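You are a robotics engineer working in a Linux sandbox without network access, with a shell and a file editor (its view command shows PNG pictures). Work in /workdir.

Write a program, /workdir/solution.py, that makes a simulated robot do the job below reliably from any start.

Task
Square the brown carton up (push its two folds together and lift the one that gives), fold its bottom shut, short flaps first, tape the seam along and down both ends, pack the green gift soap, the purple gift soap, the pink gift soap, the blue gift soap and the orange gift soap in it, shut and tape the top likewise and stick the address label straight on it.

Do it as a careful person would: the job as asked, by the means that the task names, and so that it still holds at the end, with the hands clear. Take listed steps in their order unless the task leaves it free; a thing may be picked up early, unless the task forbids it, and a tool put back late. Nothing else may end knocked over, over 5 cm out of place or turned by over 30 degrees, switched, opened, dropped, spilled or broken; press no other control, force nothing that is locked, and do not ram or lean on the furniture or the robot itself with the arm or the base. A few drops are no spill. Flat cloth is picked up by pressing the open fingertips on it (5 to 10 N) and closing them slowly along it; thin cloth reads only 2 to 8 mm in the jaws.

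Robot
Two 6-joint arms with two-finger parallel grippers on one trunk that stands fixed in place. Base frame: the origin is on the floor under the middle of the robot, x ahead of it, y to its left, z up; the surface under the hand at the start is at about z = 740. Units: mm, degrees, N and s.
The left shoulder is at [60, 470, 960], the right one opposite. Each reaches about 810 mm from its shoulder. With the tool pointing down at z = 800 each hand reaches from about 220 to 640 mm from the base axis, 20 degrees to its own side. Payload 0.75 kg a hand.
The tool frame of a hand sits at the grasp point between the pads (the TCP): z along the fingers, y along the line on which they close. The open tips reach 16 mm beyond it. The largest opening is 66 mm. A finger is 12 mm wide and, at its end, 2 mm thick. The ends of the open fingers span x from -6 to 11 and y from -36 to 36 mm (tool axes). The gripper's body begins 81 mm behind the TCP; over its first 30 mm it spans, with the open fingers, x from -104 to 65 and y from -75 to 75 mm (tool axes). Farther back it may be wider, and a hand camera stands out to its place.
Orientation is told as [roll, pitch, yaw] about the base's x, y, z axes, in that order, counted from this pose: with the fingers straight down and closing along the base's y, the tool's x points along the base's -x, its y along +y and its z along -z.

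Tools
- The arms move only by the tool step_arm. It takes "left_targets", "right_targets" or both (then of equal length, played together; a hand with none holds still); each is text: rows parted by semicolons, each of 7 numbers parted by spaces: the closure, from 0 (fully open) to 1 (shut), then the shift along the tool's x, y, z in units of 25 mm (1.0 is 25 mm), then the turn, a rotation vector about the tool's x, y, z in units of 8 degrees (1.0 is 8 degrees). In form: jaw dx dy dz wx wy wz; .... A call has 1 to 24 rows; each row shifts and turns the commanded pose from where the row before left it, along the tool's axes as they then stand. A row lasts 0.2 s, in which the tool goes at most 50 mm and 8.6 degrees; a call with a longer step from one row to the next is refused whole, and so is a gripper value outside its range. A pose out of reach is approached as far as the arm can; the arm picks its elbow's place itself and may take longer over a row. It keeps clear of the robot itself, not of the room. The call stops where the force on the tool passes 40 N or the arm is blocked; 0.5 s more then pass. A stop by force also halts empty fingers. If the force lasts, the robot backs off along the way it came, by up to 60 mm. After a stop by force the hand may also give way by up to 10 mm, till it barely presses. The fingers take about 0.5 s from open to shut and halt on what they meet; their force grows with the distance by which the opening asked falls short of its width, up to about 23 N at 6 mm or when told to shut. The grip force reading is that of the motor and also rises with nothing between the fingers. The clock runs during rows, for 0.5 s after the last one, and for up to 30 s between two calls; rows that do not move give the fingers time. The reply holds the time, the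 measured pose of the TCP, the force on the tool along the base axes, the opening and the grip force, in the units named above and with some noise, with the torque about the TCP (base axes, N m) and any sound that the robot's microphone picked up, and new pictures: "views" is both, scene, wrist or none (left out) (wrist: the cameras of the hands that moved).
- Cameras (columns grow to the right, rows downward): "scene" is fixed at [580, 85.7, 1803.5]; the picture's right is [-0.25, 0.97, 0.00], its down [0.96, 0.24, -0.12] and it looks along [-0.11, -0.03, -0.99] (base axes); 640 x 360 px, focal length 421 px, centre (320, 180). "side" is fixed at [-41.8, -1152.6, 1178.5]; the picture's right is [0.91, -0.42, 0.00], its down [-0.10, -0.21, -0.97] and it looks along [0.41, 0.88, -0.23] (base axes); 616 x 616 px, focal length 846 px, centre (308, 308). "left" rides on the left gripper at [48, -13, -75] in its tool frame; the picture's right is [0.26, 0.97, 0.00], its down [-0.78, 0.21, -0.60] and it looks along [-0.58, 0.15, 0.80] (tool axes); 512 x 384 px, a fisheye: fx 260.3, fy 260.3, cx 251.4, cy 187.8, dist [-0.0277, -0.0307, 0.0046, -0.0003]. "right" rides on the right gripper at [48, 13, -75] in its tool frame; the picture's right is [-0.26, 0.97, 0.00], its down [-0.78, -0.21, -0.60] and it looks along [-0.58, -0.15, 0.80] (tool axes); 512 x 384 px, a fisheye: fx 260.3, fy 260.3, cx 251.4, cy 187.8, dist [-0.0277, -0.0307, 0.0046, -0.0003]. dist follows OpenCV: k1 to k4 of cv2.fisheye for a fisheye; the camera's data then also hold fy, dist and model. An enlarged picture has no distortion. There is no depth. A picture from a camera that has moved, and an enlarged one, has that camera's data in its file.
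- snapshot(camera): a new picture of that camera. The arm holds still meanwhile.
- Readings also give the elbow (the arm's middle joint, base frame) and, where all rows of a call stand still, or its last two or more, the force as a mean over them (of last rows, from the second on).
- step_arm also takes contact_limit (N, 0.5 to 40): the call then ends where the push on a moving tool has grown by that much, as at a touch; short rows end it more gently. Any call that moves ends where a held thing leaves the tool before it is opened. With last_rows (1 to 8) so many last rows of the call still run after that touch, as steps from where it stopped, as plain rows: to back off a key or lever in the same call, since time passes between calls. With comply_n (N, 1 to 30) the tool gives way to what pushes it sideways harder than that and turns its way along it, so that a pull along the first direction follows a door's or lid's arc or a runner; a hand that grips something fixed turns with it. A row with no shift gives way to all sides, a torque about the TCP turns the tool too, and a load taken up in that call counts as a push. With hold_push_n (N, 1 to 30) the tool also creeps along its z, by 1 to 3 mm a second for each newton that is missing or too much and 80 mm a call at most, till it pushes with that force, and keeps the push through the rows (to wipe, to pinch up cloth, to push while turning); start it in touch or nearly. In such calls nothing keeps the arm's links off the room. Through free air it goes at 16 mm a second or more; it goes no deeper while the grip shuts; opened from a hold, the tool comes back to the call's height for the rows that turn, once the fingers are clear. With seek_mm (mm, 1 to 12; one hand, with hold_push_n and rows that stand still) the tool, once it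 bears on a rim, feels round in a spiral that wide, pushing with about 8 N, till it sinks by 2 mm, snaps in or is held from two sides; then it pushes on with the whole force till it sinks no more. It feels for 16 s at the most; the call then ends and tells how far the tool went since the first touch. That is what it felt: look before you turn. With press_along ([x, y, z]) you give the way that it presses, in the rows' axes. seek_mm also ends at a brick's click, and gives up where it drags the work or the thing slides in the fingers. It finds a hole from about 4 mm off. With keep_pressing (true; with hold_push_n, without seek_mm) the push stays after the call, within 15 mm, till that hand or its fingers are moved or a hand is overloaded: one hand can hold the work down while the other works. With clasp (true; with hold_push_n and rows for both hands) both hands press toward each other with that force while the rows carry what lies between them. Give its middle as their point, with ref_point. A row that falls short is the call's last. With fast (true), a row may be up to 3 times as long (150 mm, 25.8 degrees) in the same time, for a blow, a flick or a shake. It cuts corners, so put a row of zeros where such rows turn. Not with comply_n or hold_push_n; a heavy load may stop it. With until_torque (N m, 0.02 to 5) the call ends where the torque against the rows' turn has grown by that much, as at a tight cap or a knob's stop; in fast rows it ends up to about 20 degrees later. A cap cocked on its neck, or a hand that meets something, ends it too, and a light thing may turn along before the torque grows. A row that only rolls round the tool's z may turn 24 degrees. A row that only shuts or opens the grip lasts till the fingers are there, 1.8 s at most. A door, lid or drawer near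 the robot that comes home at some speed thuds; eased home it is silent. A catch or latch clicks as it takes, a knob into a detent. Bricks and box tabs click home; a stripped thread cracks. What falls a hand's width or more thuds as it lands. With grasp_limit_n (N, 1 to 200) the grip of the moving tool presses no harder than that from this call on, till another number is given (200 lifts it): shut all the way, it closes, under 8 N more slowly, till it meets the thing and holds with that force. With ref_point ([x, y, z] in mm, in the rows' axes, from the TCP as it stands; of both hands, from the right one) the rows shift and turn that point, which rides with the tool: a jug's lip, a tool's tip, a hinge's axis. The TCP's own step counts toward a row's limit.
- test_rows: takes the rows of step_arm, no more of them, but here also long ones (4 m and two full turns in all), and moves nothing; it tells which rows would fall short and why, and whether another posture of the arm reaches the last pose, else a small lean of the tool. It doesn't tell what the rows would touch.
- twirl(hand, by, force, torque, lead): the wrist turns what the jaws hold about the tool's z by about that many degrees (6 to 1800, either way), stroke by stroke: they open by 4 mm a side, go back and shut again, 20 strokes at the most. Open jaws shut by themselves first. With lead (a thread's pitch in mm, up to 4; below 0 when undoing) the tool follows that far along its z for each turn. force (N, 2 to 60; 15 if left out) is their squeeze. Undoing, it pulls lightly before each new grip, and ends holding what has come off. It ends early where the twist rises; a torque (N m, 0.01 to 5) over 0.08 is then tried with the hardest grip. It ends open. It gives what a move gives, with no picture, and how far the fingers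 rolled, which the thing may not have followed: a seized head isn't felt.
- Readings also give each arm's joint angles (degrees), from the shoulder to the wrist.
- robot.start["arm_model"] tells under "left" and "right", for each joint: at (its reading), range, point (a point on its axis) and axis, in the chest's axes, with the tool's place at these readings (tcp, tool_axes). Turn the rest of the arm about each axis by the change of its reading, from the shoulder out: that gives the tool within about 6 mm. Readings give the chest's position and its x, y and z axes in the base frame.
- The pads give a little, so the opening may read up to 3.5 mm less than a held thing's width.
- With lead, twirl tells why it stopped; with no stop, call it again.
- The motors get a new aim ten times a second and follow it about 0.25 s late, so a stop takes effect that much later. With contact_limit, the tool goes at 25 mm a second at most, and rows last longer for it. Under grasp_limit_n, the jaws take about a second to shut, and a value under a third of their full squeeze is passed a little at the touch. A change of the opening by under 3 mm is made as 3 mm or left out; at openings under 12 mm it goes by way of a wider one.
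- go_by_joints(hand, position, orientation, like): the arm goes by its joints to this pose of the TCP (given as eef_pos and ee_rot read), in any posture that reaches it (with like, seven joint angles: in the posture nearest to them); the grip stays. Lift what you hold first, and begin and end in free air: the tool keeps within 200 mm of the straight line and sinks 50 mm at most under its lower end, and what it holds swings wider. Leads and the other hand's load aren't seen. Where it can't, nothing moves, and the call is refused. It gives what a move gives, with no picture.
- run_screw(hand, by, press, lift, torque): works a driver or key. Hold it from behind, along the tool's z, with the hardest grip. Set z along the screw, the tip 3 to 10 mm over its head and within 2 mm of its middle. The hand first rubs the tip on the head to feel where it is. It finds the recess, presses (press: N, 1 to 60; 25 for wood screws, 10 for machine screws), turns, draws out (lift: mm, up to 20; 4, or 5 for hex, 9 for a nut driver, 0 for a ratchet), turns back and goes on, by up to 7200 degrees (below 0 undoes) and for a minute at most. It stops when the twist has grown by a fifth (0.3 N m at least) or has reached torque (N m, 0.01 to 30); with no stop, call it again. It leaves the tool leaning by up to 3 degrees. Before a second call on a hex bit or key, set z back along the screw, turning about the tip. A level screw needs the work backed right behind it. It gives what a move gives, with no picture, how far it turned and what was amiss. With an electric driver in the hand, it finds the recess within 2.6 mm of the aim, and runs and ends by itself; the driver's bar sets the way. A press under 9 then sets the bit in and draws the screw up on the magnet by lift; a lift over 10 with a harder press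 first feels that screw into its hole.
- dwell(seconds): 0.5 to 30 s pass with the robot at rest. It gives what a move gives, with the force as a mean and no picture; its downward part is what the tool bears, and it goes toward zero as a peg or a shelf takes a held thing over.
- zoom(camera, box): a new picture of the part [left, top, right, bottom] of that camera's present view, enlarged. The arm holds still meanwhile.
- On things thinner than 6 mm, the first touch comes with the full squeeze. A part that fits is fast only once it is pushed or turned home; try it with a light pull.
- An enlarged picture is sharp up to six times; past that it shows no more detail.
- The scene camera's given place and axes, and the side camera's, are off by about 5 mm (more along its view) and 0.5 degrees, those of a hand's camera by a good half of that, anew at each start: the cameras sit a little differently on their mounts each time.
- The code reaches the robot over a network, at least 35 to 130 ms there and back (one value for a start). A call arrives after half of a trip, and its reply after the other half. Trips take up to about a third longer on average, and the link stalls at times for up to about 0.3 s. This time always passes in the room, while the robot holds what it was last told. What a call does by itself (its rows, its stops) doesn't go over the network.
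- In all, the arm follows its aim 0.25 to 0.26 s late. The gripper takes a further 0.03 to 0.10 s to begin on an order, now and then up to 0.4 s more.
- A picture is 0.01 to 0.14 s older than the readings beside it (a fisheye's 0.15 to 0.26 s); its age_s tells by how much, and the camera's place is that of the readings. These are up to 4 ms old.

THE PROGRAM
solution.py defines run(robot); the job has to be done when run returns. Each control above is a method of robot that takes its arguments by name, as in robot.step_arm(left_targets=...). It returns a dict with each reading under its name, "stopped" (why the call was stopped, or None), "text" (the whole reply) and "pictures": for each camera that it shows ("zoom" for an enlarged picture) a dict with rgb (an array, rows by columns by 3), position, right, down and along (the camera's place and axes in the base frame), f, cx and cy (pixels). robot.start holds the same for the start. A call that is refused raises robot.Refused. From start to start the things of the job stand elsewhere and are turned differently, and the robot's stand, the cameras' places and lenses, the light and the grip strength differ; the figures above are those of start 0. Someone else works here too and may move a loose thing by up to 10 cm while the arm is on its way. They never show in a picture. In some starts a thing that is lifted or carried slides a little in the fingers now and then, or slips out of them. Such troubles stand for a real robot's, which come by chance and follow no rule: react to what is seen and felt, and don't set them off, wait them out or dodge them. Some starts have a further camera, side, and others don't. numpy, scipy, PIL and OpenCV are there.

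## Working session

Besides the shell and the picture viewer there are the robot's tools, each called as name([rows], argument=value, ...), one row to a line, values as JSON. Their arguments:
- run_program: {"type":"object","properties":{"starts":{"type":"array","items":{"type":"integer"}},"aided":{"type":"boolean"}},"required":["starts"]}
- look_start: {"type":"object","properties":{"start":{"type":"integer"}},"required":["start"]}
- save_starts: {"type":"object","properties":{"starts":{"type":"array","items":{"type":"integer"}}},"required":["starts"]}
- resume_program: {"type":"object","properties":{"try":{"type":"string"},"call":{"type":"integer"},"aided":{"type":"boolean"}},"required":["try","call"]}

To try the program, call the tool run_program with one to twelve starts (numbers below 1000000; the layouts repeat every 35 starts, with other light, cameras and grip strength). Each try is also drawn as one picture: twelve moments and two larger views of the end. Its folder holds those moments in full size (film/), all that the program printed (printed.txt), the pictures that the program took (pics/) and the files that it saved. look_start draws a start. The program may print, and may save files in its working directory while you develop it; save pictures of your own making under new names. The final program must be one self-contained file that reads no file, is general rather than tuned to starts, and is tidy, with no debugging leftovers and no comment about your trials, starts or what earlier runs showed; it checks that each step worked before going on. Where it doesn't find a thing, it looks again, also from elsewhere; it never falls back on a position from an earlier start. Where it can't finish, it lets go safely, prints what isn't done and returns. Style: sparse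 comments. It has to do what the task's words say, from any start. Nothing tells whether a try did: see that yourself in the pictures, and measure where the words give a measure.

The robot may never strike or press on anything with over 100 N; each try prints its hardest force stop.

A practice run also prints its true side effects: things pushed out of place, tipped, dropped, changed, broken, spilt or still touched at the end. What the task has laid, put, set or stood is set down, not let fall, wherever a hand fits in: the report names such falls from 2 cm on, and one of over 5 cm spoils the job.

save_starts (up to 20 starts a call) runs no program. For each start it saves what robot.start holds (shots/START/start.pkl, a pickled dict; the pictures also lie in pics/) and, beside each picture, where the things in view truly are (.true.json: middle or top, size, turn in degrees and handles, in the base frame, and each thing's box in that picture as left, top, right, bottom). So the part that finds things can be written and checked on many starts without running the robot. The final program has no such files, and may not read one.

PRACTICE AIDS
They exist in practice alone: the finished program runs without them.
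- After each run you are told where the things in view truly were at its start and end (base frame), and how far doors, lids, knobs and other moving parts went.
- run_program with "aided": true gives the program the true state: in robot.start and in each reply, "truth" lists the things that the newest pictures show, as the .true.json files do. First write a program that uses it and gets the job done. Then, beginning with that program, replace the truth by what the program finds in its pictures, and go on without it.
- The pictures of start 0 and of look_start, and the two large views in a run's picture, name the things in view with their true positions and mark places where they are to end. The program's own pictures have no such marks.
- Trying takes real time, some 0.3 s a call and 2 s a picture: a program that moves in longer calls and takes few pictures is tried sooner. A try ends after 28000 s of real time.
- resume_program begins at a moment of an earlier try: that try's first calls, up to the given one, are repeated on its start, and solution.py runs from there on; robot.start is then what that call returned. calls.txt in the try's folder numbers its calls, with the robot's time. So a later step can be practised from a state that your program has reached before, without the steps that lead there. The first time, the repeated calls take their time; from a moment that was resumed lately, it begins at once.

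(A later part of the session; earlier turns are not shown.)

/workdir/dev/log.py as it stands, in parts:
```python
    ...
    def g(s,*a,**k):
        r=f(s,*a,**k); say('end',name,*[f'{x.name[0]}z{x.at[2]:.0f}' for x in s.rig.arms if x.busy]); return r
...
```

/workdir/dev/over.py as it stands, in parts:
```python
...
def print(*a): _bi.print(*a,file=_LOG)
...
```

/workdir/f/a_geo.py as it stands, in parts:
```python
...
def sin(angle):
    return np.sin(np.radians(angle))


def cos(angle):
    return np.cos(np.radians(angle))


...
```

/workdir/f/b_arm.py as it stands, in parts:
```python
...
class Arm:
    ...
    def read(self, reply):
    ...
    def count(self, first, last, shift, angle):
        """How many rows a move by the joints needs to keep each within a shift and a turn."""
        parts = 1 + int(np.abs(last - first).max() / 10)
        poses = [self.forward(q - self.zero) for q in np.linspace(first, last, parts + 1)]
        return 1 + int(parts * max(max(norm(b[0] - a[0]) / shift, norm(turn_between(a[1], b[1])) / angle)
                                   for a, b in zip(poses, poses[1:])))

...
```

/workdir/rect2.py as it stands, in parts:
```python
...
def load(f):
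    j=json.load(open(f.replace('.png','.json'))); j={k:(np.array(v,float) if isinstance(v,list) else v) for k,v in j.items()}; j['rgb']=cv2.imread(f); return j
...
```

View /workdir/v/a.png

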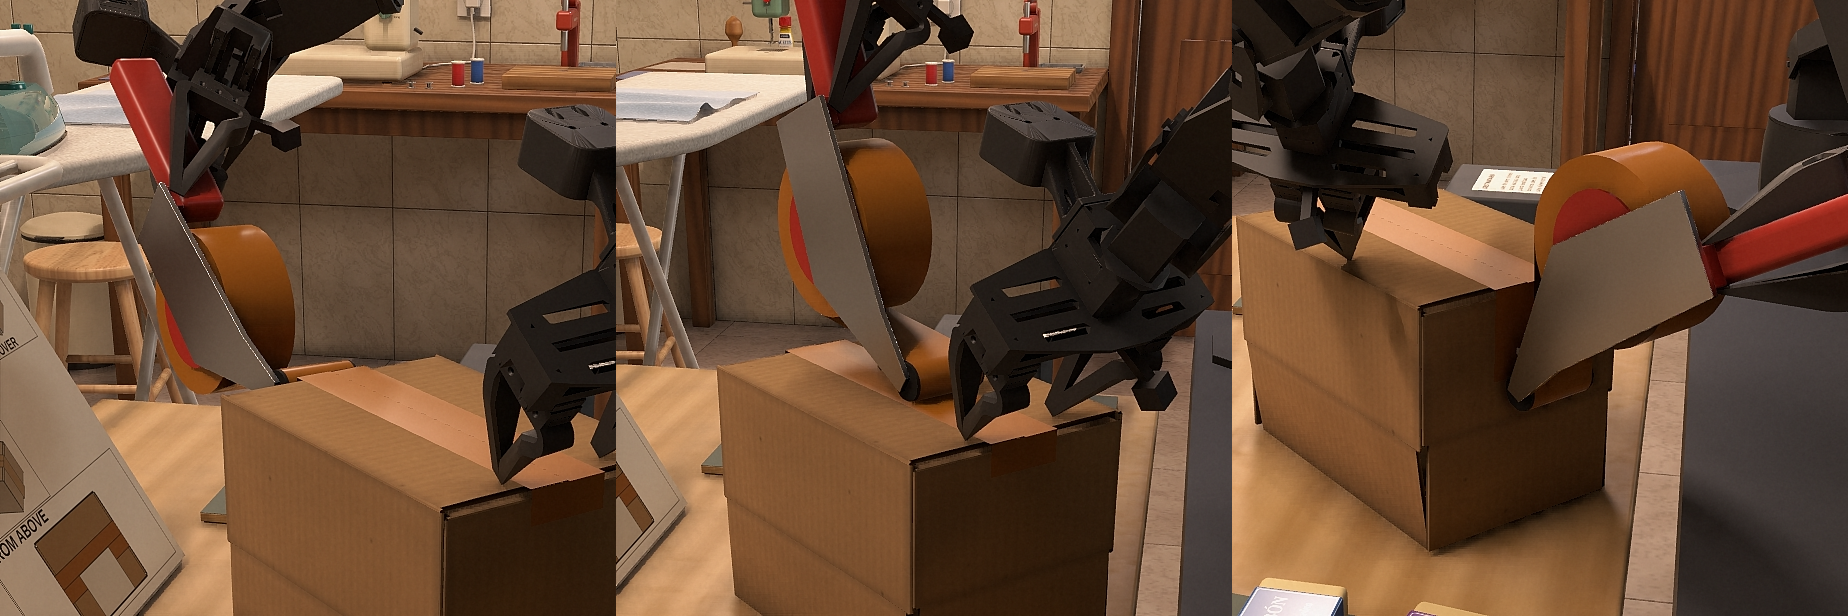

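```bash
cd /workdir/dev && cat t_tail.py | head -30
```

```text
"t_tail.py run:start:n,n ... unrolled tape from the close-ups"
from tl import *
ims=[]
for a in sys.argv[1:]:
  r,s,ns=a.split(':'); want=[int(n) for n in ns.split(',')]
  for d,p,e,fr in looks(f'{r}_start{s}'):
    n=int(d['name'][-3:])
    if not any(w%1000-n in (0,1) for w in want): continue
    c,_=e.fitted(Edges(p,e.middle),20,10)
    t=np.arange(-190,190,.85); n=np.arange(-70,70,.85)
    P=c.top+np.clip(t,-112,112)[None,:,None]*c.u+n[:,None,None]*c.n-UP*np.maximum(np.abs(t)-112,0)[None,:,None]
    im=(255*(p.colours(P)/255)**.6).astype(np.uint8); cv2.putText(im,d['name'],(4,16),0,.55,(255,255,0),2)
    for k in (-152,-112,112,152): cv2.line(im,(int((k+190)/.85),0),(int((k+190)/.85),25),(0,255,255),1)
    ims.append(im)
sheet(ims,3)
```

```bash
cd /workdir/dev && cat > t_last.py <<'E'
import re,sys,glob,pickle,numpy as np
for D in sorted(sum((glob.glob(f'/workdir/runs/{r}_start*') for r in sys.argv[1:]),[])):
    L=open(D+'/log.txt').read().split('\n'); grip=0; box=None; off=np.zeros(3)
    for i,l in enumerate(L):
        m=re.match(r'#\d+ gap 2\d\.\d N ([\d.]+)',l)
        if m: grip=float(m[1])
        if ' look ' in l:
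            box=[float(v) for v in re.findall(r'\[([^\]]*)\]',l)[0].split()]
            if 'true-est' in l: off=np.array([float(v) for v in re.search(r'true-est \[([^\]]*)\]',l)[1].split()])
        if ' see 1 ' in l and ' F0' not in l and 'true' in l:
            n=int(l.split()[0][1:]); T={t['name'].replace('brown carton ',''):t for t in pickle.load(open(f'{D}/shot/{n:04d}.pkl','rb'))['truth']}
            before=0
            for k in L[i-1::-1]:
                if ' see ' in k: break
                before+=k.count('rip')
            rips=0; nxt=''
            for k in L[i+1:]:
                if ' see ' in k or ' stroke ' in k: nxt=k; break
                rips+=k.count('rip')*('heard' in k)
            if ' see ' in nxt and ' F0' not in nxt: continue
            B=[np.array([float(v) for v in b.split()]) for b in re.findall(r'\[([^\]]*)\]',l)]
            tls=[float(v) for v in l.split('tls')[1].split()]
            a=np.radians(box[2]); nn=np.array([np.cos(a),np.sin(a),0]); u=np.array([-nn[1],nn[0],0]); X=np.array([box[0]+off[0],box[1]+off[1],0])+u*B[3][0]+nn*B[3][1]
            best=None
            for k,t in T.items():
                if ('left' in k or 'right' in k) and 'flap' in k and (np.array(t['pivot'])-X)@u>-60: best=t
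            s=''
            if best:
                ax=np.array(best['axis']); ax*=np.sign(ax@nn); w=np.degrees(np.arctan2(ax[1],ax[0]))-box[2]; s='dist %.0f relswing %.0f'%((X-best['pivot'])@np.array([-ax[1],ax[0],0]),tls[2]-w)
            print(D[-12:].split('_')[0][-3:],D.split('start')[1],n,'grip',grip,re.search(r'F\d+ g[\d.]+',l)[0],'->',re.search(r' g[\d.]+',nxt)[0] if nxt else '','pry',B[4][1],'n%.0f z%.0f'%(B[3][1],B[3][2]),'tls',*map(int,tls),s,'rips',before,'+',rips)
E
python3 t_last.py 124 126
```

```text
124 103 319 grip 27.4 F6 g23.8 ->  g23.8 pry 9.0 n-1 z-13 tls 50 17 5 dist 18 relswing 9 rips 1 + 2
124 103 708 grip 27.2 F3 g24.2 ->  g24.2 pry 11.0 n-1 z-13 tls 56 8 6 dist 18 relswing 4 rips 1 + 2
124 35 474 grip 23.7 F7 g23.6 ->  g23.6 pry 8.0 n-2 z-13 tls 55 7 0 dist 17 relswing 3 rips 1 + 2
124 44 319 grip 24.1 F3 g25.1 ->  g25.1 pry 13.0 n-1 z-7 tls 55 9 3 dist 17 relswing 5 rips 0 + 0
124 44 338 grip 24.1 F4 g25.1 ->  g25.1 pry 13.0 n0 z-5 tls 55 9 3 dist 18 relswing 5 rips 0 + 1
124 44 357 grip 24.1 F4 g25.1 ->  g25.1 pry 13.0 n1 z-4 tls 55 9 3 dist 17 relswing 5 rips 1 + 1
124 44 773 grip 23.8 F3 g24.7 ->  g24.7 pry 11.0 n-3 z-13 tls 57 4 7 dist 17 relswing 5 rips 0 + 0
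124 44 792 grip 23.8 F4 g24.7 ->  g24.7 pry 12.0 n-8 z-17 tls 56 4 6 dist 18 relswing 4 rips 0 + 1
124 44 811 grip 23.8 F4 g24.7 ->  g24.7 pry 11.0 n-7 z-12 tls 56 4 6 dist 17 relswing 4 rips 0 + 3
124 50 303 grip 32.0 F6 g23.1 ->  g23.7 pry 7.0 n-7 z-15 tls 58 1 -3 dist 17 relswing 0 rips 1 + 2
124 50 941 grip 32.4 F7 g22.9 ->  g23.1 pry 5.0 n-9 z-15 tls 59 -1 2 dist 14 relswing 1 rips 1 + 1
124 51 307 grip 24.0 F3 g24.2 ->  g24.2 pry 12.0 n-3 z-20 tls 57 7 1 dist 17 relswing 3 rips 2 + 1
124 51 693 grip 23.9 F3 g23.4 ->  g23.4 pry 11.0 n-1 z-19 tls 60 1 3 dist 18 relswing 0 rips 0 + 1
124 54 296 grip 25.0 F3 g24.0 ->  g24.0 pry 14.0 n-0 z-20 tls 53 16 -1 dist 16 relswing 1 rips 1 + 0
124 54 779 grip 24.4 F7 g23.8 ->  g23.8 pry 9.0 n-7 z-10 tls 57 2 3 dist 16 relswing 1 rips 1 + 3
124 60 292 grip 32.5 F6 g23.8 ->  g24.1 pry 9.0 n-1 z-15 tls 53 10 -2 dist 17 relswing -0 rips 1 + 1
124 60 650 grip 33.1 F6 g23.3 ->  g23.6 pry 6.0 n-1 z-13 tls 58 -1 1 dist 16 relswing 1 rips 1 + 3
124 63 311 grip 26.7 F7 g23.9 ->  g24.2 pry 11.0 n-6 z-14 tls 56 5 -3 dist 16 relswing -2 rips 1 + 2
124 66 298 grip 28.6 F6 g24.1 ->  g24.1 pry 9.0 n-6 z-5 tls 52 14 4 dist 17 relswing 6 rips 1 + 2
124 66 678 grip 28.5 F6 g23.7 ->  g24.1 pry 7.0 n-7 z-12 tls 58 -2 2 dist 17 relswing -0 rips 1 + 3
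124 97 291 grip 32.7 F6 g22.6 ->  g23.0 pry 3.0 n-2 z-13 tls 59 1 -1 dist 16 relswing 2 rips 1 + 2
126 35 343 grip 23.4 F3 g23.8 ->  g23.8 pry 9.0 n-2 z-11 tls 58 3 3 dist 18 relswing 6 rips 0 + 0
126 35 362 grip 23.4 F4 g23.8 ->  g23.8 pry 8.0 n-4 z-12 tls 58 2 3 dist 18 relswing 5 rips 0 + 0
126 35 381 grip 23.4 F4 g23.8 ->  g23.8 pry 9.0 n-1 z-10 tls 58 3 3 dist 18 relswing 5 rips 0 + 2
126 35 504 grip 24.2 F3 g24.1 ->  g24.1 pry 11.0 n-4 z-16 tls 56 6 2 dist 17 relswing 4 rips 0 + 0
126 36 322 grip 28.1 F6 g23.5 ->  g23.8 pry 8.0 n0 z-12 tls 58 -1 -3 dist 16 relswing -0 rips 1 + 1
126 36 843 grip 28.1 F6 g23.5 ->  g23.8 pry 8.0 n-4 z-17 tls 57 1 0 dist 16 relswing -0 rips 1 + 3
126 37 356 grip 28.2 F6 g24.1 ->  g24.5 pry 9.0 n-9 z-9 tls 55 6 -2 dist 16 relswing 1 rips 0 + 0
126 37 375 grip 28.2 F4 g24.5 ->  g24.5 pry 11.0 n-2 z-12 tls 58 2 2 dist 18 relswing 4 rips 0 + 0
126 37 394 grip 28.2 F4 g24.5 ->  g24.5 pry 11.0 n0 z-10 tls 59 2 2 dist 17 relswing 4 rips 0 + 0
126 37 545 grip 27.4 F6 g24.5 ->  g24.5 pry 11.0 n-10 z-12 tls 54 7 -2 dist 16 relswing 0 rips 1 + 0
126 37 564 grip 27.4 F4 g24.5 ->  g24.5 pry 12.0 n-5 z-14 tls 57 5 2 dist 18 relswing 4 rips 0 + 0
126 37 583 grip 27.4 F4 g24.5 ->  g24.5 pry 11.0 n-3 z-11 tls 58 5 2 dist 16 relswing 4 rips 0 + 0
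126 37 705 grip 27.1 F3 g24.1 ->  g24.1 pry 11.0 n-3 z-14 tls 56 7 2 dist 16 relswing 3 rips 1 + 0
126 37 723 grip 27.1 F4 g24.1 ->  g24.1 pry 12.0 n-2 z-16 tls 56 8 1 dist 16 relswing 2 rips 0 + 2
126 37 1123 grip 27.6 F6 g23.8 ->  g24.1 pry 9.0 n-9 z-18 tls 55 4 1 dist 17 relswing 0 rips 2 + 3
126 38 413 grip 32.5 F6 g22.4 ->  g22.8 pry 3.0 n-2 z-10 tls 57 8 3 dist 17 relswing 4 rips 1 + 0
126 38 432 grip 32.5 F4 g22.8 ->  g22.8 pry 5.0 n-4 z-13 tls 58 5 4 dist 16 relswing 5 rips 0 + 0
126 38 451 grip 32.5 F4 g22.8 ->  g22.8 pry 5.0 n-8 z-14 tls 58 5 4 dist 17 relswing 5 rips 0 + 0
126 38 561 grip 32.4 F6 g23.2 ->  g23.6 pry 5.0 n-5 z-11 tls 55 9 3 dist 18 relswing 3 rips 1 + 0
126 38 580 grip 32.4 F4 g23.6 ->  g23.6 pry 7.0 n-7 z-12 tls 58 5 5 dist 18 relswing 5 rips 0 + 0
126 38 599 grip 32.4 F4 g23.6 ->  g23.6 pry 7.0 n-7 z-10 tls 57 6 4 dist 18 relswing 4 rips 0 + 0
126 38 791 grip 32.6 F6 g22.8 ->  g23.2 pry 4.0 n-5 z-16 tls 53 14 6 dist 18 relswing 6 rips 1 + 0
126 38 810 grip 32.6 F4 g23.2 ->  g23.2 pry 6.0 n-6 z-15 tls 55 11 7 dist 17 relswing 7 rips 0 + 1
126 38 829 grip 32.6 F4 g23.2 ->  g23.2 pry 6.0 n-8 z-16 tls 55 11 7 dist 18 relswing 7 rips 0 + 0
126 38 941 grip 32.3 F7 g22.4 ->  g22.8 pry 2.0 n-3 z-12 tls 52 15 8 dist 19 relswing 8 rips 1 + 2
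126 38 1344 grip 32.4 F6 g22.4 ->  g22.8 pry 4.0 n-4 z-15 tls 56 7 2 dist 17 relswing 3 rips 1 + 2
126 45 321 grip 33.2 F3 g23.3 ->  g23.3 pry 7.0 n-3 z-16 tls 59 -1 1 dist 18 relswing 3 rips 0 + 0
126 45 340 grip 33.2 F4 g23.3 ->  g23.3 pry 6.0 n-6 z-16 tls 59 -1 1 dist 19 relswing 3 rips 0 + 0
126 45 359 grip 33.2 F4 g23.3 ->  g23.3 pry 6.0 n-7 z-16 tls 59 -1 0 dist 18 relswing 2 rips 0 + 0
126 45 468 grip 32.5 F7 g23.1 ->  g23.3 pry 8.0 n2 z-15 tls 57 4 -3 dist 15 relswing -1 rips 1 + 0
126 45 487 grip 32.5 F4 g23.1 ->  g23.1 pry 10.0 n4 z-18 tls 60 2 -2 dist 16 relswing 0 rips 0 + 1
126 45 506 grip 32.5 F4 g23.1 ->  g23.1 pry 10.0 n3 z-20 tls 59 3 -2 dist 16 relswing 0 rips 0 + 1
126 45 620 grip 32.6 F6 g23.1 ->  g23.7 pry 7.0 n3 z-18 tls 56 6 -1 dist 14 relswing 0 rips 1 + 1
126 45 1034 grip 32.9 F6 g23.1 ->  g23.1 pry 8.0 n2 z-27 tls 55 5 1 dist 16 relswing 0 rips 1 + 3
126 47 346 grip 25.4 F7 g23.5 ->  g23.5 pry 8.0 n-0 z-9 tls 58 0 0 dist 18 relswing 4 rips 0 + 0
126 47 365 grip 25.4 F4 g23.5 ->  g23.5 pry 7.0 n-4 z-9 tls 60 -3 2 dist 18 relswing 5 rips 0 + 0
126 47 384 grip 25.4 F4 g23.5 ->  g23.5 pry 7.0 n-4 z-8 tls 60 -3 2 dist 17 relswing 4 rips 0 + 0
126 47 813 grip 26.3 F7 g23.8 ->  g24.5 pry 9.0 n-5 z-10 tls 52 11 0 dist 17 relswing 2 rips 1 + 2
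126 47 1235 grip 25.5 F3 g23.8 ->  g23.8 pry 11.0 n-3 z-12 tls 60 0 1 dist 15 relswing 1 rips 0 + 1
126 48 332 grip 31.5 F6 g22.8 ->  g23.2 pry 4.0 n0 z-14 tls 60 1 1 dist 17 relswing 4 rips 0 + 0
126 48 351 grip 31.5 F4 g23.2 ->  g23.2 pry 6.0 n4 z-13 tls 61 -1 2 dist 19 relswing 5 rips 0 + 0
126 48 370 grip 31.5 F4 g23.0 ->  g23.0 pry 6.0 n-1 z-16 tls 60 -1 1 dist 18 relswing 4 rips 0 + 0
126 48 482 grip 31.5 F6 g22.6 ->  g23.2 pry 3.0 n-1 z-13 tls 58 4 -1 dist 15 relswing 0 rips 1 + 0
126 48 501 grip 31.5 F4 g23.2 ->  g23.2 pry 7.0 n2 z-13 tls 61 0 1 dist 16 relswing 2 rips 0 + 1
126 48 520 grip 31.5 F4 g23.2 ->  g23.2 pry 7.0 n0 z-14 tls 61 0 1 dist 17 relswing 2 rips 0 + 2
126 63 401 grip 27.1 F6 g23.9 ->  g24.2 pry 11.0 n-4 z-18 tls 56 5 -2 dist 17 relswing -1 rips 1 + 1
126 67 317 grip 25.8 F6 g24.2 ->  g24.5 pry 10.0 n-4 z-14 tls 55 6 -2 dist 16 relswing -0 rips 1 + 0
126 67 336 grip 25.8 F4 g24.5 ->  g24.5 pry 11.0 n0 z-16 tls 58 2 1 dist 17 relswing 3 rips 0 + 0
126 67 355 grip 25.8 F4 g24.5 ->  g24.5 pry 11.0 n2 z-14 tls 58 2 2 dist 18 relswing 4 rips 0 + 1
126 67 477 grip 25.9 F6 g24.2 ->  g24.5 pry 10.0 n-5 z-23 tls 54 7 -1 dist 17 relswing -1 rips 1 + 1
126 67 1113 grip 25.6 F6 g23.9 ->  g24.2 pry 7.0 n-3 z-11 tls 57 3 1 dist 15 relswing 0 rips 1 + 3
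126 97 305 grip 33.3 F6 g22.6 ->  g23.0 pry 4.0 n1 z-14 tls 58 3 0 dist 16 relswing 3 rips 1 + 0
126 97 324 grip 33.3 F4 g23.0 ->  g23.0 pry 7.0 n-1 z-15 tls 61 -1 1 dist 19 relswing 4 rips 0 + 0
126 97 342 grip 33.3 F4 g23.0 ->  g23.0 pry 6.0 n-1 z-12 tls 61 -1 1 dist 17 relswing 4 rips 0 + 0
126 97 451 grip 32.4 F6 g23.0 ->  g23.7 pry 6.0 n-7 z-13 tls 56 5 -2 dist 17 relswing 0 rips 1 + 0
126 97 470 grip 32.4 F4 g23.5 ->  g23.5 pry 8.0 n-4 z-13 tls 61 -1 1 dist 17 relswing 3 rips 0 + 1
126 97 489 grip 32.4 F4 g23.5 ->  g23.5 pry 7.0 n1 z-11 tls 61 -1 2 dist 16 relswing 4 rips 0 + 2
126 97 894 grip 32.5 F6 g22.7 ->  g23.4 pry 5.0 n-4 z-15 tls 58 2 1 dist 16 relswing 0 rips 2 + 2
```

```bash
cd /workdir/dev && cat > t_box.py <<'E'
import re,sys,glob,pickle,numpy as np
for a in sys.argv[1:]:
    r,s,lo,hi=a.split(':'); D=f'/workdir/runs/{r}_start{s}'; print('--',a)
    L={int(l.split()[0][1:]):l for l in open(D+'/log.txt').read().split('\n') if l and (' see ' in l or ' stroke ' in l or ' look ' in l)}
    for n,l in L.items():
        if ' look ' in l and n<=int(lo)+3: box=[float(v) for v in re.findall(r'\[([^\]]*)\]',l)[0].split()]
        if not int(lo)<=n<=int(hi): continue
        T={t['name'].replace('brown carton ',''):t for t in pickle.load(open(f'{D}/shot/{n:04d}.pkl','rb'))['truth']}
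        an=np.radians(box[2]); nn=np.array([np.cos(an),np.sin(an),0]); u=np.array([-nn[1],nn[0],0])
        c=T.get('inside'); d=np.array(c['top'])-[box[0],box[1],0] if c else np.zeros(3)
        print(n,' '.join(l.split()[1:3]),(re.search(r'F\d+ g[\d.]+',l) or [''])[0],'u%.0f n%.0f z%.0f'%(d@u,d@nn,d[2]),c and c['yaw'],*[f"{k[0]}{k.split()[1][0]}{t['now']}" for k,t in sorted(T.items()) if 'now' in t and ('top' in k or k=='left wall' or k=='back bottom flap')])
E
python3 t_box.py 126:97:211:364 124:97:180:315
```

```text
-- 126:97:211:364
211 look on  u3 n2 z901 -43.0
248 see -1 F0 g21.8 u4 n2 z902 -43.0 bb90.3 lt0.5 lw88.7
249 see -1 F0 g21.8 u4 n2 z902 -43.0 bb90.3 lt0.5 lw88.7
260 see -1 F5 g21.8 u4 n2 z902 -43.0 bb90.3 lt0.5 lw88.7
263 stroke (-1, F5 g21.9 u5 n1 z902 -43.0 bb90.3 lt0.5 lw88.7
265 see 0 F0 g21.9 u5 n1 z902 -43.0 bb90.3 lt0.5 lw88.7
276 see 0 F5 g22.1 u3 n3 z901 -44.0 bb90.4 lt0.5 lw88.9
279 stroke (0, F5 g22.1 u3 n3 z901 -44.0 bb90.4 ft0.3 lt0.5 lw88.9
287 see 0 F5 g22.1 u2 n9 z901 -44.0 bb90.4 bt6.1 lw88.9
290 stroke (0, F5 g22.1 u3 n9 z901 -44.0 bb90.4 bt6.7 lt0.5 lw88.9
292 see 0 F0 g21.9 u3 n12 z901 -44.0 bb90.4 bt8.3 lw88.9
294 see 1 F0 g21.8 u3 n12 z901 -44.0 bb90.4 bt8.4 lt0.5 lw88.9
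305 see 1 F6 g22.6 u3 n12 z901 -44.0 bb90.3 bt8.6 lt0.5 lw89.0
313 see 1 F0 g23.0 u2 n13 z901 -44.0 bb90.3 bt8.6 lt0.5 lw89.0
324 see 1 F4 g23.0 u2 n13 z901 -44.0 bb90.3 bt8.7 lt0.5 lw89.0
332 see 1 F0 g23.0 u2 n13 z901 -44.0 bb90.3 bt8.8 lt0.5 lw89.0
342 see 1 F4 g23.0 u2 n13 z901 -44.0 bb90.3 bt8.9 lt0.5 lw89.0
345 stroke (1, F4 g23.0 u2 n13 z901 -44.0 bb90.3 bt8.9 lt0.5 lw89.1
364 look on  u7 n9 z901 -43.0
-- 124:97:180:315
203 look on  u2 n2 z901 -43.0
237 see -1 F0 g21.8 u2 n2 z901 -43.0 bb90.3 lt0.0 lw87.8
248 see -1 F5 g21.8 u3 n2 z901 -43.0 bb90.3 lt0.0 lw87.8
251 stroke (-1, F5 g21.9 u2 n1 z901 -43.0 bb90.3 ft1.9 lt0.0 lw87.8
253 see 0 F0 g21.9 u2 n1 z901 -43.0 bb90.3 lt0.0 lw87.7
264 see 0 F5 g22.1 u3 n2 z901 -43.0 bb90.4 lt0.0 lw87.7
267 stroke (0, F5 g22.1 u3 n2 z901 -43.0 bb90.3 ft1.7 lt0.0 lw87.7
273 see 0 F5 g22.2 u2 n1 z901 -43.0 bb90.3 bt-0.1 lw87.7
276 stroke (0, F5 g22.2 u2 n1 z901 -43.0 bb90.3 bt-0.1 lt0.0 lw87.7
278 see 0 F0 g21.9 u2 n1 z901 -43.0 bb90.3 bt-0.1 lw87.7
280 see 1 F0 g21.9 u2 n1 z901 -43.0 bb90.3 bt-0.1 lt0.0 lw87.7
291 see 1 F6 g22.6 u2 n1 z901 -43.0 bb90.3 bt-0.1 lt0.0 lw87.7
294 stroke (1, F6 g23.0 u2 n1 z901 -43.0 bb90.3 bt-0.1 lt0.0 lw87.7
313 look on  u4 n5 z901 -42.0
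```

```bash
cd /workdir/dev && cat > t_last2.py <<'E'
import re,sys,glob,pickle,numpy as np
for D in sorted(sum((glob.glob(f'/workdir/runs/{r}_start*') for r in sys.argv[1:]),[])):
    L=open(D+'/log.txt').read().split('\n'); off=np.zeros(3); first=True; out=[]
    for i,l in enumerate(L):
        if ' look ' in l:
            box=[float(v) for v in re.findall(r'\[([^\]]*)\]',l)[0].split()]; st='B' if 'on its' in l else 'T'
            if 'true-est' in l: off=np.array([float(v) for v in re.search(r'true-est \[([^\]]*)\]',l)[1].split()])
        if ' see -1' in l: first=True
        if first and ' see 1 ' in l and ' F0' not in l and 'true' in l:
            n=int(l.split()[0][1:]); T={t['name'].replace('brown carton ',''):t for t in pickle.load(open(f'{D}/shot/{n:04d}.pkl','rb'))['truth']}
            rips=0; nxt=''
            for k in L[i+1:]:
                if ' see ' in k or ' stroke ' in k: nxt=k; break
                rips+=k.count('rip')*('heard' in k)
            if ' see ' in nxt and ' F0' not in nxt: continue
            first=False
            B=[np.array([float(v) for v in b.split()]) for b in re.findall(r'\[([^\]]*)\]',l)]
            a=np.radians(box[2]); nn=np.array([np.cos(a),np.sin(a),0]); u=np.array([-nn[1],nn[0],0]); C=np.array([box[0]+off[0],box[1]+off[1],0]); X=C+u*B[3][0]+nn*B[3][1]
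            c=np.array(T['inside']['top']) if 'inside' in T else C*np.nan
            out.append('%s %s box(%.0f,%.0f) n%.0f +%d'%(st,re.search(r'F\d+',l)[0],(c-C)@u,(c-C)@nn,(X-c)@nn,rips))
    print(D.split('/')[-1].replace('_start',' '),' | '.join(out))
E
python3 t_last2.py 124 126; grep -n -B1 -A3 "STOP" ../runs/124_start54/log.txt | ./cl 200 | head
```

```text
124 103 B F6 box(1,3) n-4 +2 | T F3 box(-4,-0) n-1 +2
124 35 B F7 box(3,1) n-3 +2
124 44 B F3 box(3,3) n-4 +0 | T F3 box(-2,0) n-3 +0
124 50 B F6 box(1,0) n-7 +2 | T F7 box(-2,-1) n-8 +1
124 51 B F3 box(-0,-0) n-3 +1 | T F3 box(-4,0) n-1 +1
124 54 B F3 box(2,-2) n2 +0 | T F7 box(-4,-0) n-7 +3
124 60 B F6 box(1,-2) n1 +1 | T F6 box(-2,-0) n-1 +3
124 63 B F7 box(3,1) n-7 +2
124 66 B F6 box(2,0) n-6 +2 | T F6 box(-3,-1) n-6 +3
124 69 
124 97 B F6 box(3,-1) n-1 +2
124 99 
126 35 B F3 box(3,11) n-13 +0 | B F3 box(2,16) n-20 +0
126 36 B F6 box(2,12) n-12 +1 | T F6 box(-2,1) n-5 +3
126 37 B F6 box(6,19) n-28 +0 | B F6 box(5,11) n-21 +0 | B F3 box(4,10) n-13 +0 | T F6 box(-2,0) n-9 +3
126 38 B F6 box(2,10) n-12 +0 | B F6 box(2,9) n-14 +0 | B F6 box(1,8) n-13 +0 | B F7 box(1,4) n-7 +2 | T F6 box(-0,-0) n-4 +2
126 45 B F3 box(2,14) n-17 +0 | B F7 box(2,12) n-10 +0 | B F6 box(3,11) n-8 +1 | T F6 box(-1,0) n2 +3
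126 47 B F7 box(5,12) n-12 +0 | B F7 box(2,5) n-10 +2 | T F3 box(0,0) n-3 +1
126 48 B F6 box(4,14) n-14 +0 | B F6 box(3,11) n-12 +0
126 63 B F6 box(4,10) n-14 +1
126 67 B F6 box(2,9) n-13 +0 | B F6 box(1,6) n-11 +1 | T F6 box(-1,-0) n-3 +3
126 69 
126 97 B F6 box(2,10) n-9 +0 | B F6 box(3,7) n-14 +0 | T F6 box(-1,-0) n-4 +2
126 99 
124-#667 NOTE stops so far: 1, the hardest at 40 N
125:#667 STOP stopped in row 6 (left hand): the force on the tool passed its limit at 40 N (th
126-#667 FORCE l 3 [-3 1 -0] [35 34 90 52 44 -96] ['tape', 'run_tape', 'run_tape']
127-#668 NOTE stops so far: 1, the hardest at 40 N
128-#669 NOTE stops so far: 1, the hardest at 40 N
```

```bash
cd /workdir && diff bak/124/g_job.py f/g_job.py | grep -B4 -A1 -E "hold_down"; diff bak/124/h_job.py f/h_job.py | grep -B4 -A1 -E "hold_down"; for s in 36 47 63 67; do grep -B12 "has missed" runs/126_start$s/log.txt | grep -E "see 0|missed" | dev/cl 125 | sed "s/^/$s /"; done; cd dev; python3 t_box.py 126:38:215:292 126:36:660:730
```

```text
>         arm.press(force)
304c315
<         arm.move(pose(0).pushing(-18 * UP))
---
>         arm.hold_down(pose(0), 18)
313c324,325
--
>         grip = To(gun.at(44, 0, -7), turn(heading(gun.angle), -off_feeder) @ aim(gun.angle, 72, 180), .4)
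347c359
<         other.move(brace.pushing(-18 * UP), speed=30)
---
>         other.hold_down(brace, 19)
181c186,187
<         left.move(self.brace().by(UP * 3).pushing(-3 * UP), self.brace().pushing(-16 * UP), speed=60)
---
>         left.move(self.brace().by(UP * 3).pushing(-3 * UP), speed=60)
>         left.hold_down(self.brace(), 16)
185a192,201
36 #710 see 0 [1 -0 0 1 -1] 0.49 goal [-103 1 33] read [-95 1 34] F0 g22.0 true [-99 -3 29] [1 -3 -1] tls -21 2 2
36 #721 see 0 [3 4 0 0 -1] 0.50 goal [-90 -4 15] read [-96 -7 15] F5 g22.3 true [-96 -5 13] [1 2 -3] tls -26 -0 -2
36 #744 TROUBLE the roller has missed the carton ['tape:1437', 'run_tape:1990', 'run_tape:1492', 'stroke:2023'] l[230 754 1237] 
47 #458 see 0 [2 4 0 4 -4] 0.21 goal [-93 -4 39] read [-90 -2 38] F0 g22.1 true [-101 6 30] [-1 0 2] tls -22 1 -4
47 #481 TROUBLE the roller has missed the carton ['tape:1437', 'run_tape:1990', 'run_tape:1492', 'stroke:2023'] l[210 743 1186] 
47 #540 see 0 [3 4 0 2 -3] 0.20 goal [-88 -4 41] read [-83 -3 42] F0 g22.1 true [-97 0 33] [-0 -2 0] tls -23 1 -2
47 #563 TROUBLE the roller has missed the carton ['tape:1437', 'run_tape:1990', 'run_tape:1492', 'stroke:2023'] l[207 746 1191] 
63 #262 see 0 [0 0 0 1 -2] 0.47 goal [-102 2 33] read [-97 3 34] F0 g21.8 true [-98 6 31] [-0 1 1] tls -22 2 -2
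63 #271 see 0 [3 6 0 1 -1] 0.47 goal [-86 -6 15] read [-91 -9 13] F5 g22.9 true [-89 -4 14] [1 3 -6] tls -28 -0 -1
63 #292 TROUBLE the roller has missed the carton ['tape:1437', 'run_tape:1990', 'run_tape:1492', 'stroke:2023'] l[218 738 1186] 
63 #787 see 0 [3 -1 0 -1 -3] 0.46 goal [-89 6 43] read [-84 5 44] F0 g22.6 true [-92 1 31] [3 -8 -2] tls -24 2 1
63 #798 see 0 [4 2 0 -2 -0] 0.47 goal [-91 -5 19] read [-94 -5 19] F5 g22.1 true [-92 1 14] [2 1 -2] tls -24 1 -1
63 #806 see 0 [6 1 0 -2 1] 0.43 goal [-100 -3 27] read [-99 -2 28] F0 g21.8 true [-98 0 22] [5 -0 -2] tls -22 2 1
63 #817 see 0 [6 3 0 -2 0] 0.42 goal [-94 -2 22] read [-103 -3 20] F7 g22.1 true [-104 2 14] [5 3 -1] tls -22 1 -2
63 #824 see 0 [7 1 0 -1 1] 0.43 goal [-103 -1 25] read [-104 -1 25] F0 g21.8 true [-105 7 18] [5 3 2] tls -20 2 -3
63 #847 TROUBLE the roller has missed the carton ['tape:1437', 'run_tape:1990', 'run_tape:1492', 'stroke:2023'] l[319 672 1227] 
63 #943 see 0 [1 -0 0 0 0] 0.53 goal [-83 9 42] read [-76 7 42] F0 g22.1 true [-83 12 37] [-1 -0 2] tls -26 0 -8
63 #954 see 0 [2 2 0 1 -2] 0.50 goal [-96 -1 15] read [-100 -1 15] F5 g22.1 true [-100 -2 13] [1 -2 -3] tls -23 2 1
63 #962 see 0 [1 -0 0 0 0] 0.49 goal [-102 0 25] read [-104 -3 22] F0 g21.8 true [-102 1 22] [-0 -0 -1] tls -21 3 0
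63 #971 see 0 [1 0 0 -0 1] 0.50 goal [-97 0 14] read [-106 -3 14] F7 g21.8 true [-105 3 14] [-0 2 -0] tls -21 2 -2
63 #979 see 0 [1 1 0 1 -1] 0.50 goal [-100 0 29] read [-101 -0 28] F0 g21.8 true [-101 3 27] [0 -1 -2] tls -23 3 1
63 #1001 TROUBLE the roller has missed the carton ['tape:1437', 'run_tape:1990', 'run_tape:1492', 'stroke:2023'] l[318 674 1230]
67 #983 see 0 [5 2 0 -0 4] 0.40 goal [-100 -2 35] read [-107 -3 30] F0 g22.0 true [-118 -12 9] [6 -5 -2] tls -18 1 6
67 #1005 TROUBLE the roller has missed the carton ['tape:1437', 'run_tape:1990', 'run_tape:1492', 'stroke:2023'] l[214 759 1238]
-- 126:38:215:292
215 look on  u2 n2 z901 -41.0
253 see -1 F0 g21.7 u3 n1 z902 -42.0 bb90.3 lt0.0 lw88.7
254 see -1 F0 g21.7 u3 n1 z902 -42.0 bb90.3 lt0.0 lw88.7
265 see -1 F5 g21.7 u3 n1 z903 -42.0 bb90.3 lt0.0 lw88.7
268 stroke (-1, F5 g21.7 u3 n1 z903 -42.0 bb90.3 lt0.0 lw88.7
270 see 0 F0 g21.7 u3 n1 z903 -42.0 bb90.3 lt0.0 lw88.7
281 see 0 F5 g21.7 u3 n0 z902 -43.0 bb90.4 lt0.0 lw89.0
292 see 0 F5 g21.7 u2 n1 z901 -43.0 bb90.5 lt0.0 lw89.1
-- 126:36:660:730
693 see -1 F0 g22.0 u-9 n-7 z748 132.0 bb90.0 bt90.3 ft90.1 rt90.0
694 see -1 F0 g22.0 u-9 n-7 z748 132.0 bb90.0 bt90.3 ft90.1 rt90.0
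705 see -1 F5 g22.0 u-9 n-7 z748 132.0 bb90.0 bt90.3 ft90.2 rt90.0
708 stroke (-1, F5 g22.0 u-9 n-7 z748 132.0 bb90.0 bt90.3 ft90.2 rt90.0
710 see 0 F0 g22.0 u-9 n-7 z748 132.0 bb90.0 bt90.3 ft90.2 rt90.0
721 see 0 F5 g22.3 u-9 n-7 z748 132.0 bb90.0 bt90.3 ft90.3 rt90.0
```

```bash
cd /workdir/dev && cat > t_seam.py <<'E'
import re,sys,glob,pickle,numpy as np
for D in sorted(sum((glob.glob(f'/workdir/runs/{r}_start*') for r in sys.argv[1:]),[])):
    L=open(D+'/log.txt').read().split('\n'); off=np.zeros(3); on=False; out=''
    for i,l in enumerate(L):
        if ' look ' in l:
            box=[float(v) for v in re.findall(r'\[([^\]]*)\]',l)[0].split()]; st='B' if 'on its' in l else 'T'
            if 'true-est' in l: off=np.array([float(v) for v in re.search(r'true-est \[([^\]]*)\]',l)[1].split()])
        if 'stroke (-1' in l: on=True; out+=' | '+st; continue
        if 'TROUBLE' in l and on: on=False; out+=' !'
        if not on: continue
        if 'heard' in l: out+=' '+''.join(w[0] for w in l.split('heard:')[1].replace(',',' ').split())
        if (' see 0' in l or 'stroke (0' in l) and 'true' in l:
            n=int(l.split()[0][1:]); T={t['name'].replace('brown carton ',''):t for t in pickle.load(open(f'{D}/shot/{n:04d}.pkl','rb'))['truth']}
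            B=np.array([float(v) for v in re.search(r'true \[([^\]]*)\]',l)[1].split()])
            a=np.radians(box[2]); nn=np.array([np.cos(a),np.sin(a),0]); u=np.array([-nn[1],nn[0],0]); C=np.array([box[0]+off[0],box[1]+off[1],0]); X=C+u*B[0]+nn*B[1]
            c=np.array(T['inside']['top']) if 'inside' in T else C
            out+=(' (%.0f,%.0f)' if ' F0' in l else ' [%.0f,%.0f]')%((X-c)@u,(X-c)@nn)
        if 'stroke (0' in l: on=False
    print(D.split('/')[-1].replace('_start',' '),out[:420])
E
python3 t_seam.py 124 126
```

```text
124 103  | B (-99,0) r [-101,-2] rr rr [15,6] | T (-95,-0) r r [-84,-0] rr rr [28,-2]
124 35  | B (-98,53) [-102,56] (-93,55) [-99,50] [-88,54] (-92,47) [-93,48] [32,47] | B (-107,8) r r [-85,1] rr rr [39,-6]
124 44  | B (-99,10) r [-112,5] rr rr [12,-4] | T (-94,-2) r [-93,-6] rr rr [34,-9]
124 50  | B (-106,10) r [-96,3] rr rr [32,-7] | T (-91,38) [-94,37] (-90,34) [-86,39] (-91,37) [-88,37] [-86,35] [40,37] | T (-96,7) r [-101,-5] rr rr [26,-5]
124 51  | B (-101,-3) r [-97,-11] rr rr [21,-9] | T (-96,0) r r [-96,-8] rr rr [28,-6]
124 54  | B (-103,2) r [-113,-5] r rr [16,-7] | T (-95,-6) sr r r [-90,-14] r r [-93,-1] rr rr [20,-8] | T (-93,1) sr [-85,-4] rr rr [45,-9]
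124 60  | B (-104,2) r [-96,-6] rr rr [24,-3] | T (-98,2) r [-103,-4] rr rr [24,-6]
124 63  | B (-107,-2) r [-94,-0] rr rr [20,-11]
124 66  | B (-99,1) r [-111,-4] rr rr [16,1] | T (-95,7) sr [-96,-8] rr rr [27,-12]
124 69 
124 97  | B (-99,6) r [-96,-5] rr rr [20,-7]
124 99 
126 35  | B (-104,3) r [-95,-3] rr rr [31,-4] | B (-104,4) r [-97,-2] rr rr [35,-3]
126 36  | B (-105,1) r [-96,-5] rr rr [20,-6] | T r (-98,-3) r [-95,-5] s ! | T (-102,0) r [-94,-4] rr rr [25,-1]
126 37  | B (-105,10) r [-96,-2] rr rr [32,-9] | B (-107,10) r [-99,-7] rr rr [22,-10] | B (-106,14) r [-100,-1] rr rr [26,-2] | T (-96,1) r [-104,-3] rr rr [22,1]
126 38  | B (-101,7) r [-128,-18] [-127,-9] s ! | B (-96,4) r [-104,-3] rr rr [18,-5] | B (-96,6) r [-103,-6] rr rr [20,-5] | B (-102,0) r s ! | B (-97,4) r [-98,-5] rr rr [19,1] | B (-98,8) r [-98,-6] rr rr [21,-2] | T (-96,0) r [-105,-4] rr rr [17,6]
126 45  | B (-106,9) r [-102,-2] rr rr [16,-2] | B (-106,10) r [-109,-3] rr rr [15,-6] | B (-104,3) r [-108,-3] rr rr [13,4] | T (-101,2) r [-101,-4] rr rr [25,-1]
126 47  | B (-105,0) r [-108,-3] rr rr [21,-4] | B (-105,7) r s ! | B (-100,0) r s ! | B (-97,5) r [-99,1] rr rr [20,-8] | B (-104,2) r [-106,2] rr rr [14,4] | T (-97,1) r r [-91,1] r rr [20,-3]
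126 48  | B (-99,2) r [-109,4] rr rr [15,5] | B (-97,5) r [-106,4] rr rr [15,4]
126 63  | B (-105,7) r [-93,-4] s ! | B (-109,2) r [-100,-5] rr rr [16,-6] | T (-90,1) [-90,1] s (-96,-0) [-102,2] (-103,7) ! | T (-81,13) [-98,-1] s (-100,2) [-103,4] (-99,4) ! | T (-96,8) [-93,-0] s (-100,-0) [-88,2] (-112,2) [-87,-0] [30,8] | T (-98,11) [-91,5] s (-104,-1) [-91,7] (-110,12) [-86,6] [32,10]
126 67  | B (-108,-3) r [-97,-5] rr rr [16,-13] | B r (-102,3) r r [-89,-5] r rr [20,-9] | T r (-119,-13) s ! | T (-98,1) r [-99,-7] rr rr [16,2]
126 69 
126 97  | B (-101,9) r [-106,-3] rr rr [21,-6] | B (-98,7) r [-107,-7] rr rr [20,-10] | T (-96,4) r [-101,1] rr rr [23,1]
126 99  | B (-102,-5) r [-101,-11] r s (-105,-13) r [-95,-10] r (-114,-15) r [-100,-11] r [13,-11] | B (-103,-3) r [-107,-9] rr rr [15,-12] | B (-95,-2) r r [-91,-8] (-111,-12) r r [-89,-8] (-112,-19) r r [-88,-12] s [18,-15] | B (-96,-1) r [-96,-8] rr rr [25,-18]
```

```bash
cd /workdir && for s in 54 66; do grep -B7 -A2 "snap, rip" runs/124_start$s/log.txt | grep -v FORCE | dev/cl 130 | sed "s/^/$s /"; done; python3 - <<'E'
import re,glob
out=[]
for D in sorted(glob.glob('/workdir/runs/12[0-6]_start*')):
    try: L=open(D+'/log.txt').read().split('\n')
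    except: continue
    u=None
    for l in L:
        m=re.search(r'true \[([^\]]*)\]',l)
        if 'stroke (0, 30' in l and m and 'True' in l: u=float(m[1].split()[0]); snd=''
        elif u is not None and 'heard' in l: snd+=''.join(w[0] for w in l.split('heard:')[1].replace(',',' ').split())
        elif u is not None and 'see 1' in l and ' F0' not in l and m: out.append((112-u-float(m[1].split()[2]),snd)); u=None
print(sorted(out))
E
```

```text
54 #601 glance (([2., -0]), 0)
54 #613 gap 23.0 N 12.4 lag [-1.5 -2.4 -1.5]
54 #616 gap 21.8 N 24.8 lag [-1.3 0.3 5.7]
54 #617 end take_gun lz844 rz885
54 #620 see -1 [1 1 -4 -0] 0.39 goal [-137 -5 -46] read [-137 -7 -47] F0 g21.8 true [-140 -8 -54] [0 0 0] tls -44 18 -7
54 #627  rip
54 #631 see -1 [0 -0 -4 -1] 0.40 goal [-127 1 -46] read [-126 -2 -47] F5 g21.8 true [-129 -3 -56] [1 -0 1] tls -45 18 -7
54 #633  snap, rip
54 #634 stroke (-1, -46, -2, 2) True 2 goal [-126 -0 -2] read [-119 -1 -7] F5 g22.6 true [-128 -13 -27] [4 -5 1] tls -41 18 -0
54 #636 see 0 [1 2 1 -2] 0.47 goal [-100 -1 35] read [-92 0 33] F0 g22.0 true [-98 -6 23] [2 -3 -0] tls -19 3 -2
54 #641  snap, rip
54 #643  rip
54 #646  rip
54 --
54 #730 NOTE stops so far: 1, the hardest at 40 N
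54 #731 NOTE stops so far: 1, the hardest at 40 N
54 #732  rip
54 #732 NOTE stops so far: 1, the hardest at 40 N
54 #733 NOTE stops so far: 1, the hardest at 40 N
54 #734 NOTE stops so far: 1, the hardest at 40 N
54 #735 see -1 [0 -0 -2 -2] 0.41 goal [-127 0 -46] read [-126 3 -43] F5 g21.8 true [-130 -1 -47] [1 -0 1] tls -44 19 -6
54 #736  snap, rip
54 #736 NOTE stops so far: 1, the hardest at 40 N
54 #737 NOTE stops so far: 1, the hardest at 40 N
54 #738 stroke (-1, -46, -2, 2) True 2 goal [-126 -0 -2] read [-124 2 1] F5 g22.0 true [-131 3 -6] [-0 -1 2] tls -42 20 -7
54 #739 NOTE stops so far: 1, the hardest at 40 N
54 #740 see 0 [0 0 1 -2] 0.46 goal [-101 2 32] read [-94 5 31] F0 g21.8 true [-97 1 29] [0 -0 1] tls -19 4 -5
54 #741 NOTE stops so far: 1, the hardest at 40 N
54 #742 NOTE stops so far: 1, the hardest at 40 N
54 #743 NOTE stops so far: 1, the hardest at 40 N
54 #744 NOTE stops so far: 1, the hardest at 40 N
54 #745  snap, rip
54 #745 NOTE stops so far: 1, the hardest at 40 N
54 #746 NOTE stops so far: 1, the hardest at 40 N
54 --
54 #776 NOTE stops so far: 1, the hardest at 40 N
54 #777 NOTE stops so far: 1, the hardest at 40 N
54 #778 NOTE stops so far: 1, the hardest at 40 N
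54 #779 see 1 [4 9 -1 4] 0.52 goal [121 -8 -9] read [121 -4 -7] F7 g23.8 true [126 -7 -10] [3 9 -3] tls 57 2 3
54 #780  rip
54 #780 NOTE stops so far: 1, the hardest at 40 N
54 #781  rip, snap, rip
54 #781 NOTE stops so far: 1, the hardest at 40 N
54 #782 stroke (1, -12, -60, 2) True 4 goal [121 0 -60] read [122 3 -54] F7 g23.8 true [126 -0 -59] [3 9 -3] tls 58 3 6
66 #601 end hold_shut lz840
66 #607 glance (([3., -2]), 0)
66 #616 gap 22.9 N 10.5 lag [0.2 -1.9 -0.2]
66 #619 gap 21.8 N 28.5 lag [1.5 0.3 1.1]
66 #620 end take_gun lz840 rz890
66 #623 see -1 [-1 0 0 2] 0.56 goal [-140 5 -45] read [-141 4 -49] F0 g21.8 true [-141 4 -46] [-2 0 -0] tls -48 13 -4
66 #630  rip
66 #631  snap, rip
66 #634 see -1 [-1 1 0 2] 0.54 goal [-124 -1 -44] read [-124 -1 -44] F5 g21.8 true [-129 -2 -49] [-1 -2 1] tls -46 13 -0
66 #635  snap, rip
66 #637 stroke (-1, -46, -2, 2) True 3 goal [-124 -0 -2] read [-121 2 -2] F5 g22.2 true [-127 -0 -9] [-0 -2 1] tls -45 14 2
66 #639 see 0 [0 0 1 2] 0.37 goal [-101 -3 32] read [-94 3 31] F0 g21.8 true [-97 7 30] [-1 1 2] tls -21 1 -3
66 #645  snap, rip
66 #650 see 0 [0 2 0 2] 0.32 goal [-95 1 12] read [-103 -2 10] F5 g22.2 true [-98 -8 14] [1 1 -3] tls -25 -0 -1
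66 #651  rip, rip
66 --
66 #665 see 0 [-1 -0 1 1] 0.30 goal [96 4 27] read [95 6 27] F0 g21.8 true [99 10 30] [-1 4 2] tls -20 3 -3
66 #667 see 1 [1 0 2 2] 0.38 goal [142 -3 -13] read [148 1 -14] F0 g21.8 true [151 -0 -13] [-0 -1 -1] tls 58 2 5
66 #674  rip
66 #678 see 1 [2 9 4 2] 0.32 goal [124 -4 -11] read [121 2 -9] F6 g23.7 true [128 -7 -12] [3 7 -4] tls 58 -2 2
66 #679  rip
66 #680  rip, snap, rip
66 #681 stroke (1, -12, -60, 2) True 4 goal [121 0 -60] read [119 3 -57] F6 g24.1 true [126 -13 -60] [5 9 -3] tls 59 -2 2
66 #683  snap
[(7.0, 'r'), (8.0, 'r'), (11.0, 'r'), (16.0, 'r'), (19.0, 'r'), (19.0, 'r'), (21.0, 'r'), (21.0, 'r'), (21.0, 'r'), (22.0, 'r'), (23.0, 'r'), (23.0, 's'), (24.0, 'r'), (24.0, 'r'), (25.0, 'r'), (25.0, 'rr'), (26.0, 'r'), (27.0, ''), (27.0, 'r'), (27.0, 'rr'), (28.0, 'r'), (28.0, 'r'), (29.0, 'r'), (29.0, 'r'), (29.0, 'r'), (29.0, 'r'), (31.0, 'r'), (31.0, 'r'), (32.0, 'r'), (32.0, 'r'), (32.0, 'rr'), (32.0, 'rr'), (32.0, 'rr'), (33.0, 'r'), (33.0, 'r'), (34.0, ''), (34.0, 'r'), (34.0, 'r'), (34.0, 'r'), (34.0, 'r'), (35.0, 'r'), (35.0, 'r'), (36.0, 'r'), (36.0, 'r'), (37.0, 'r'), (37.0, 'r'), (37.0, 'r'), (38.0, 'r'), (39.0, 'r'), (40.0, 'r'), (41.0, 'r'), (42.0, 'r')]
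```

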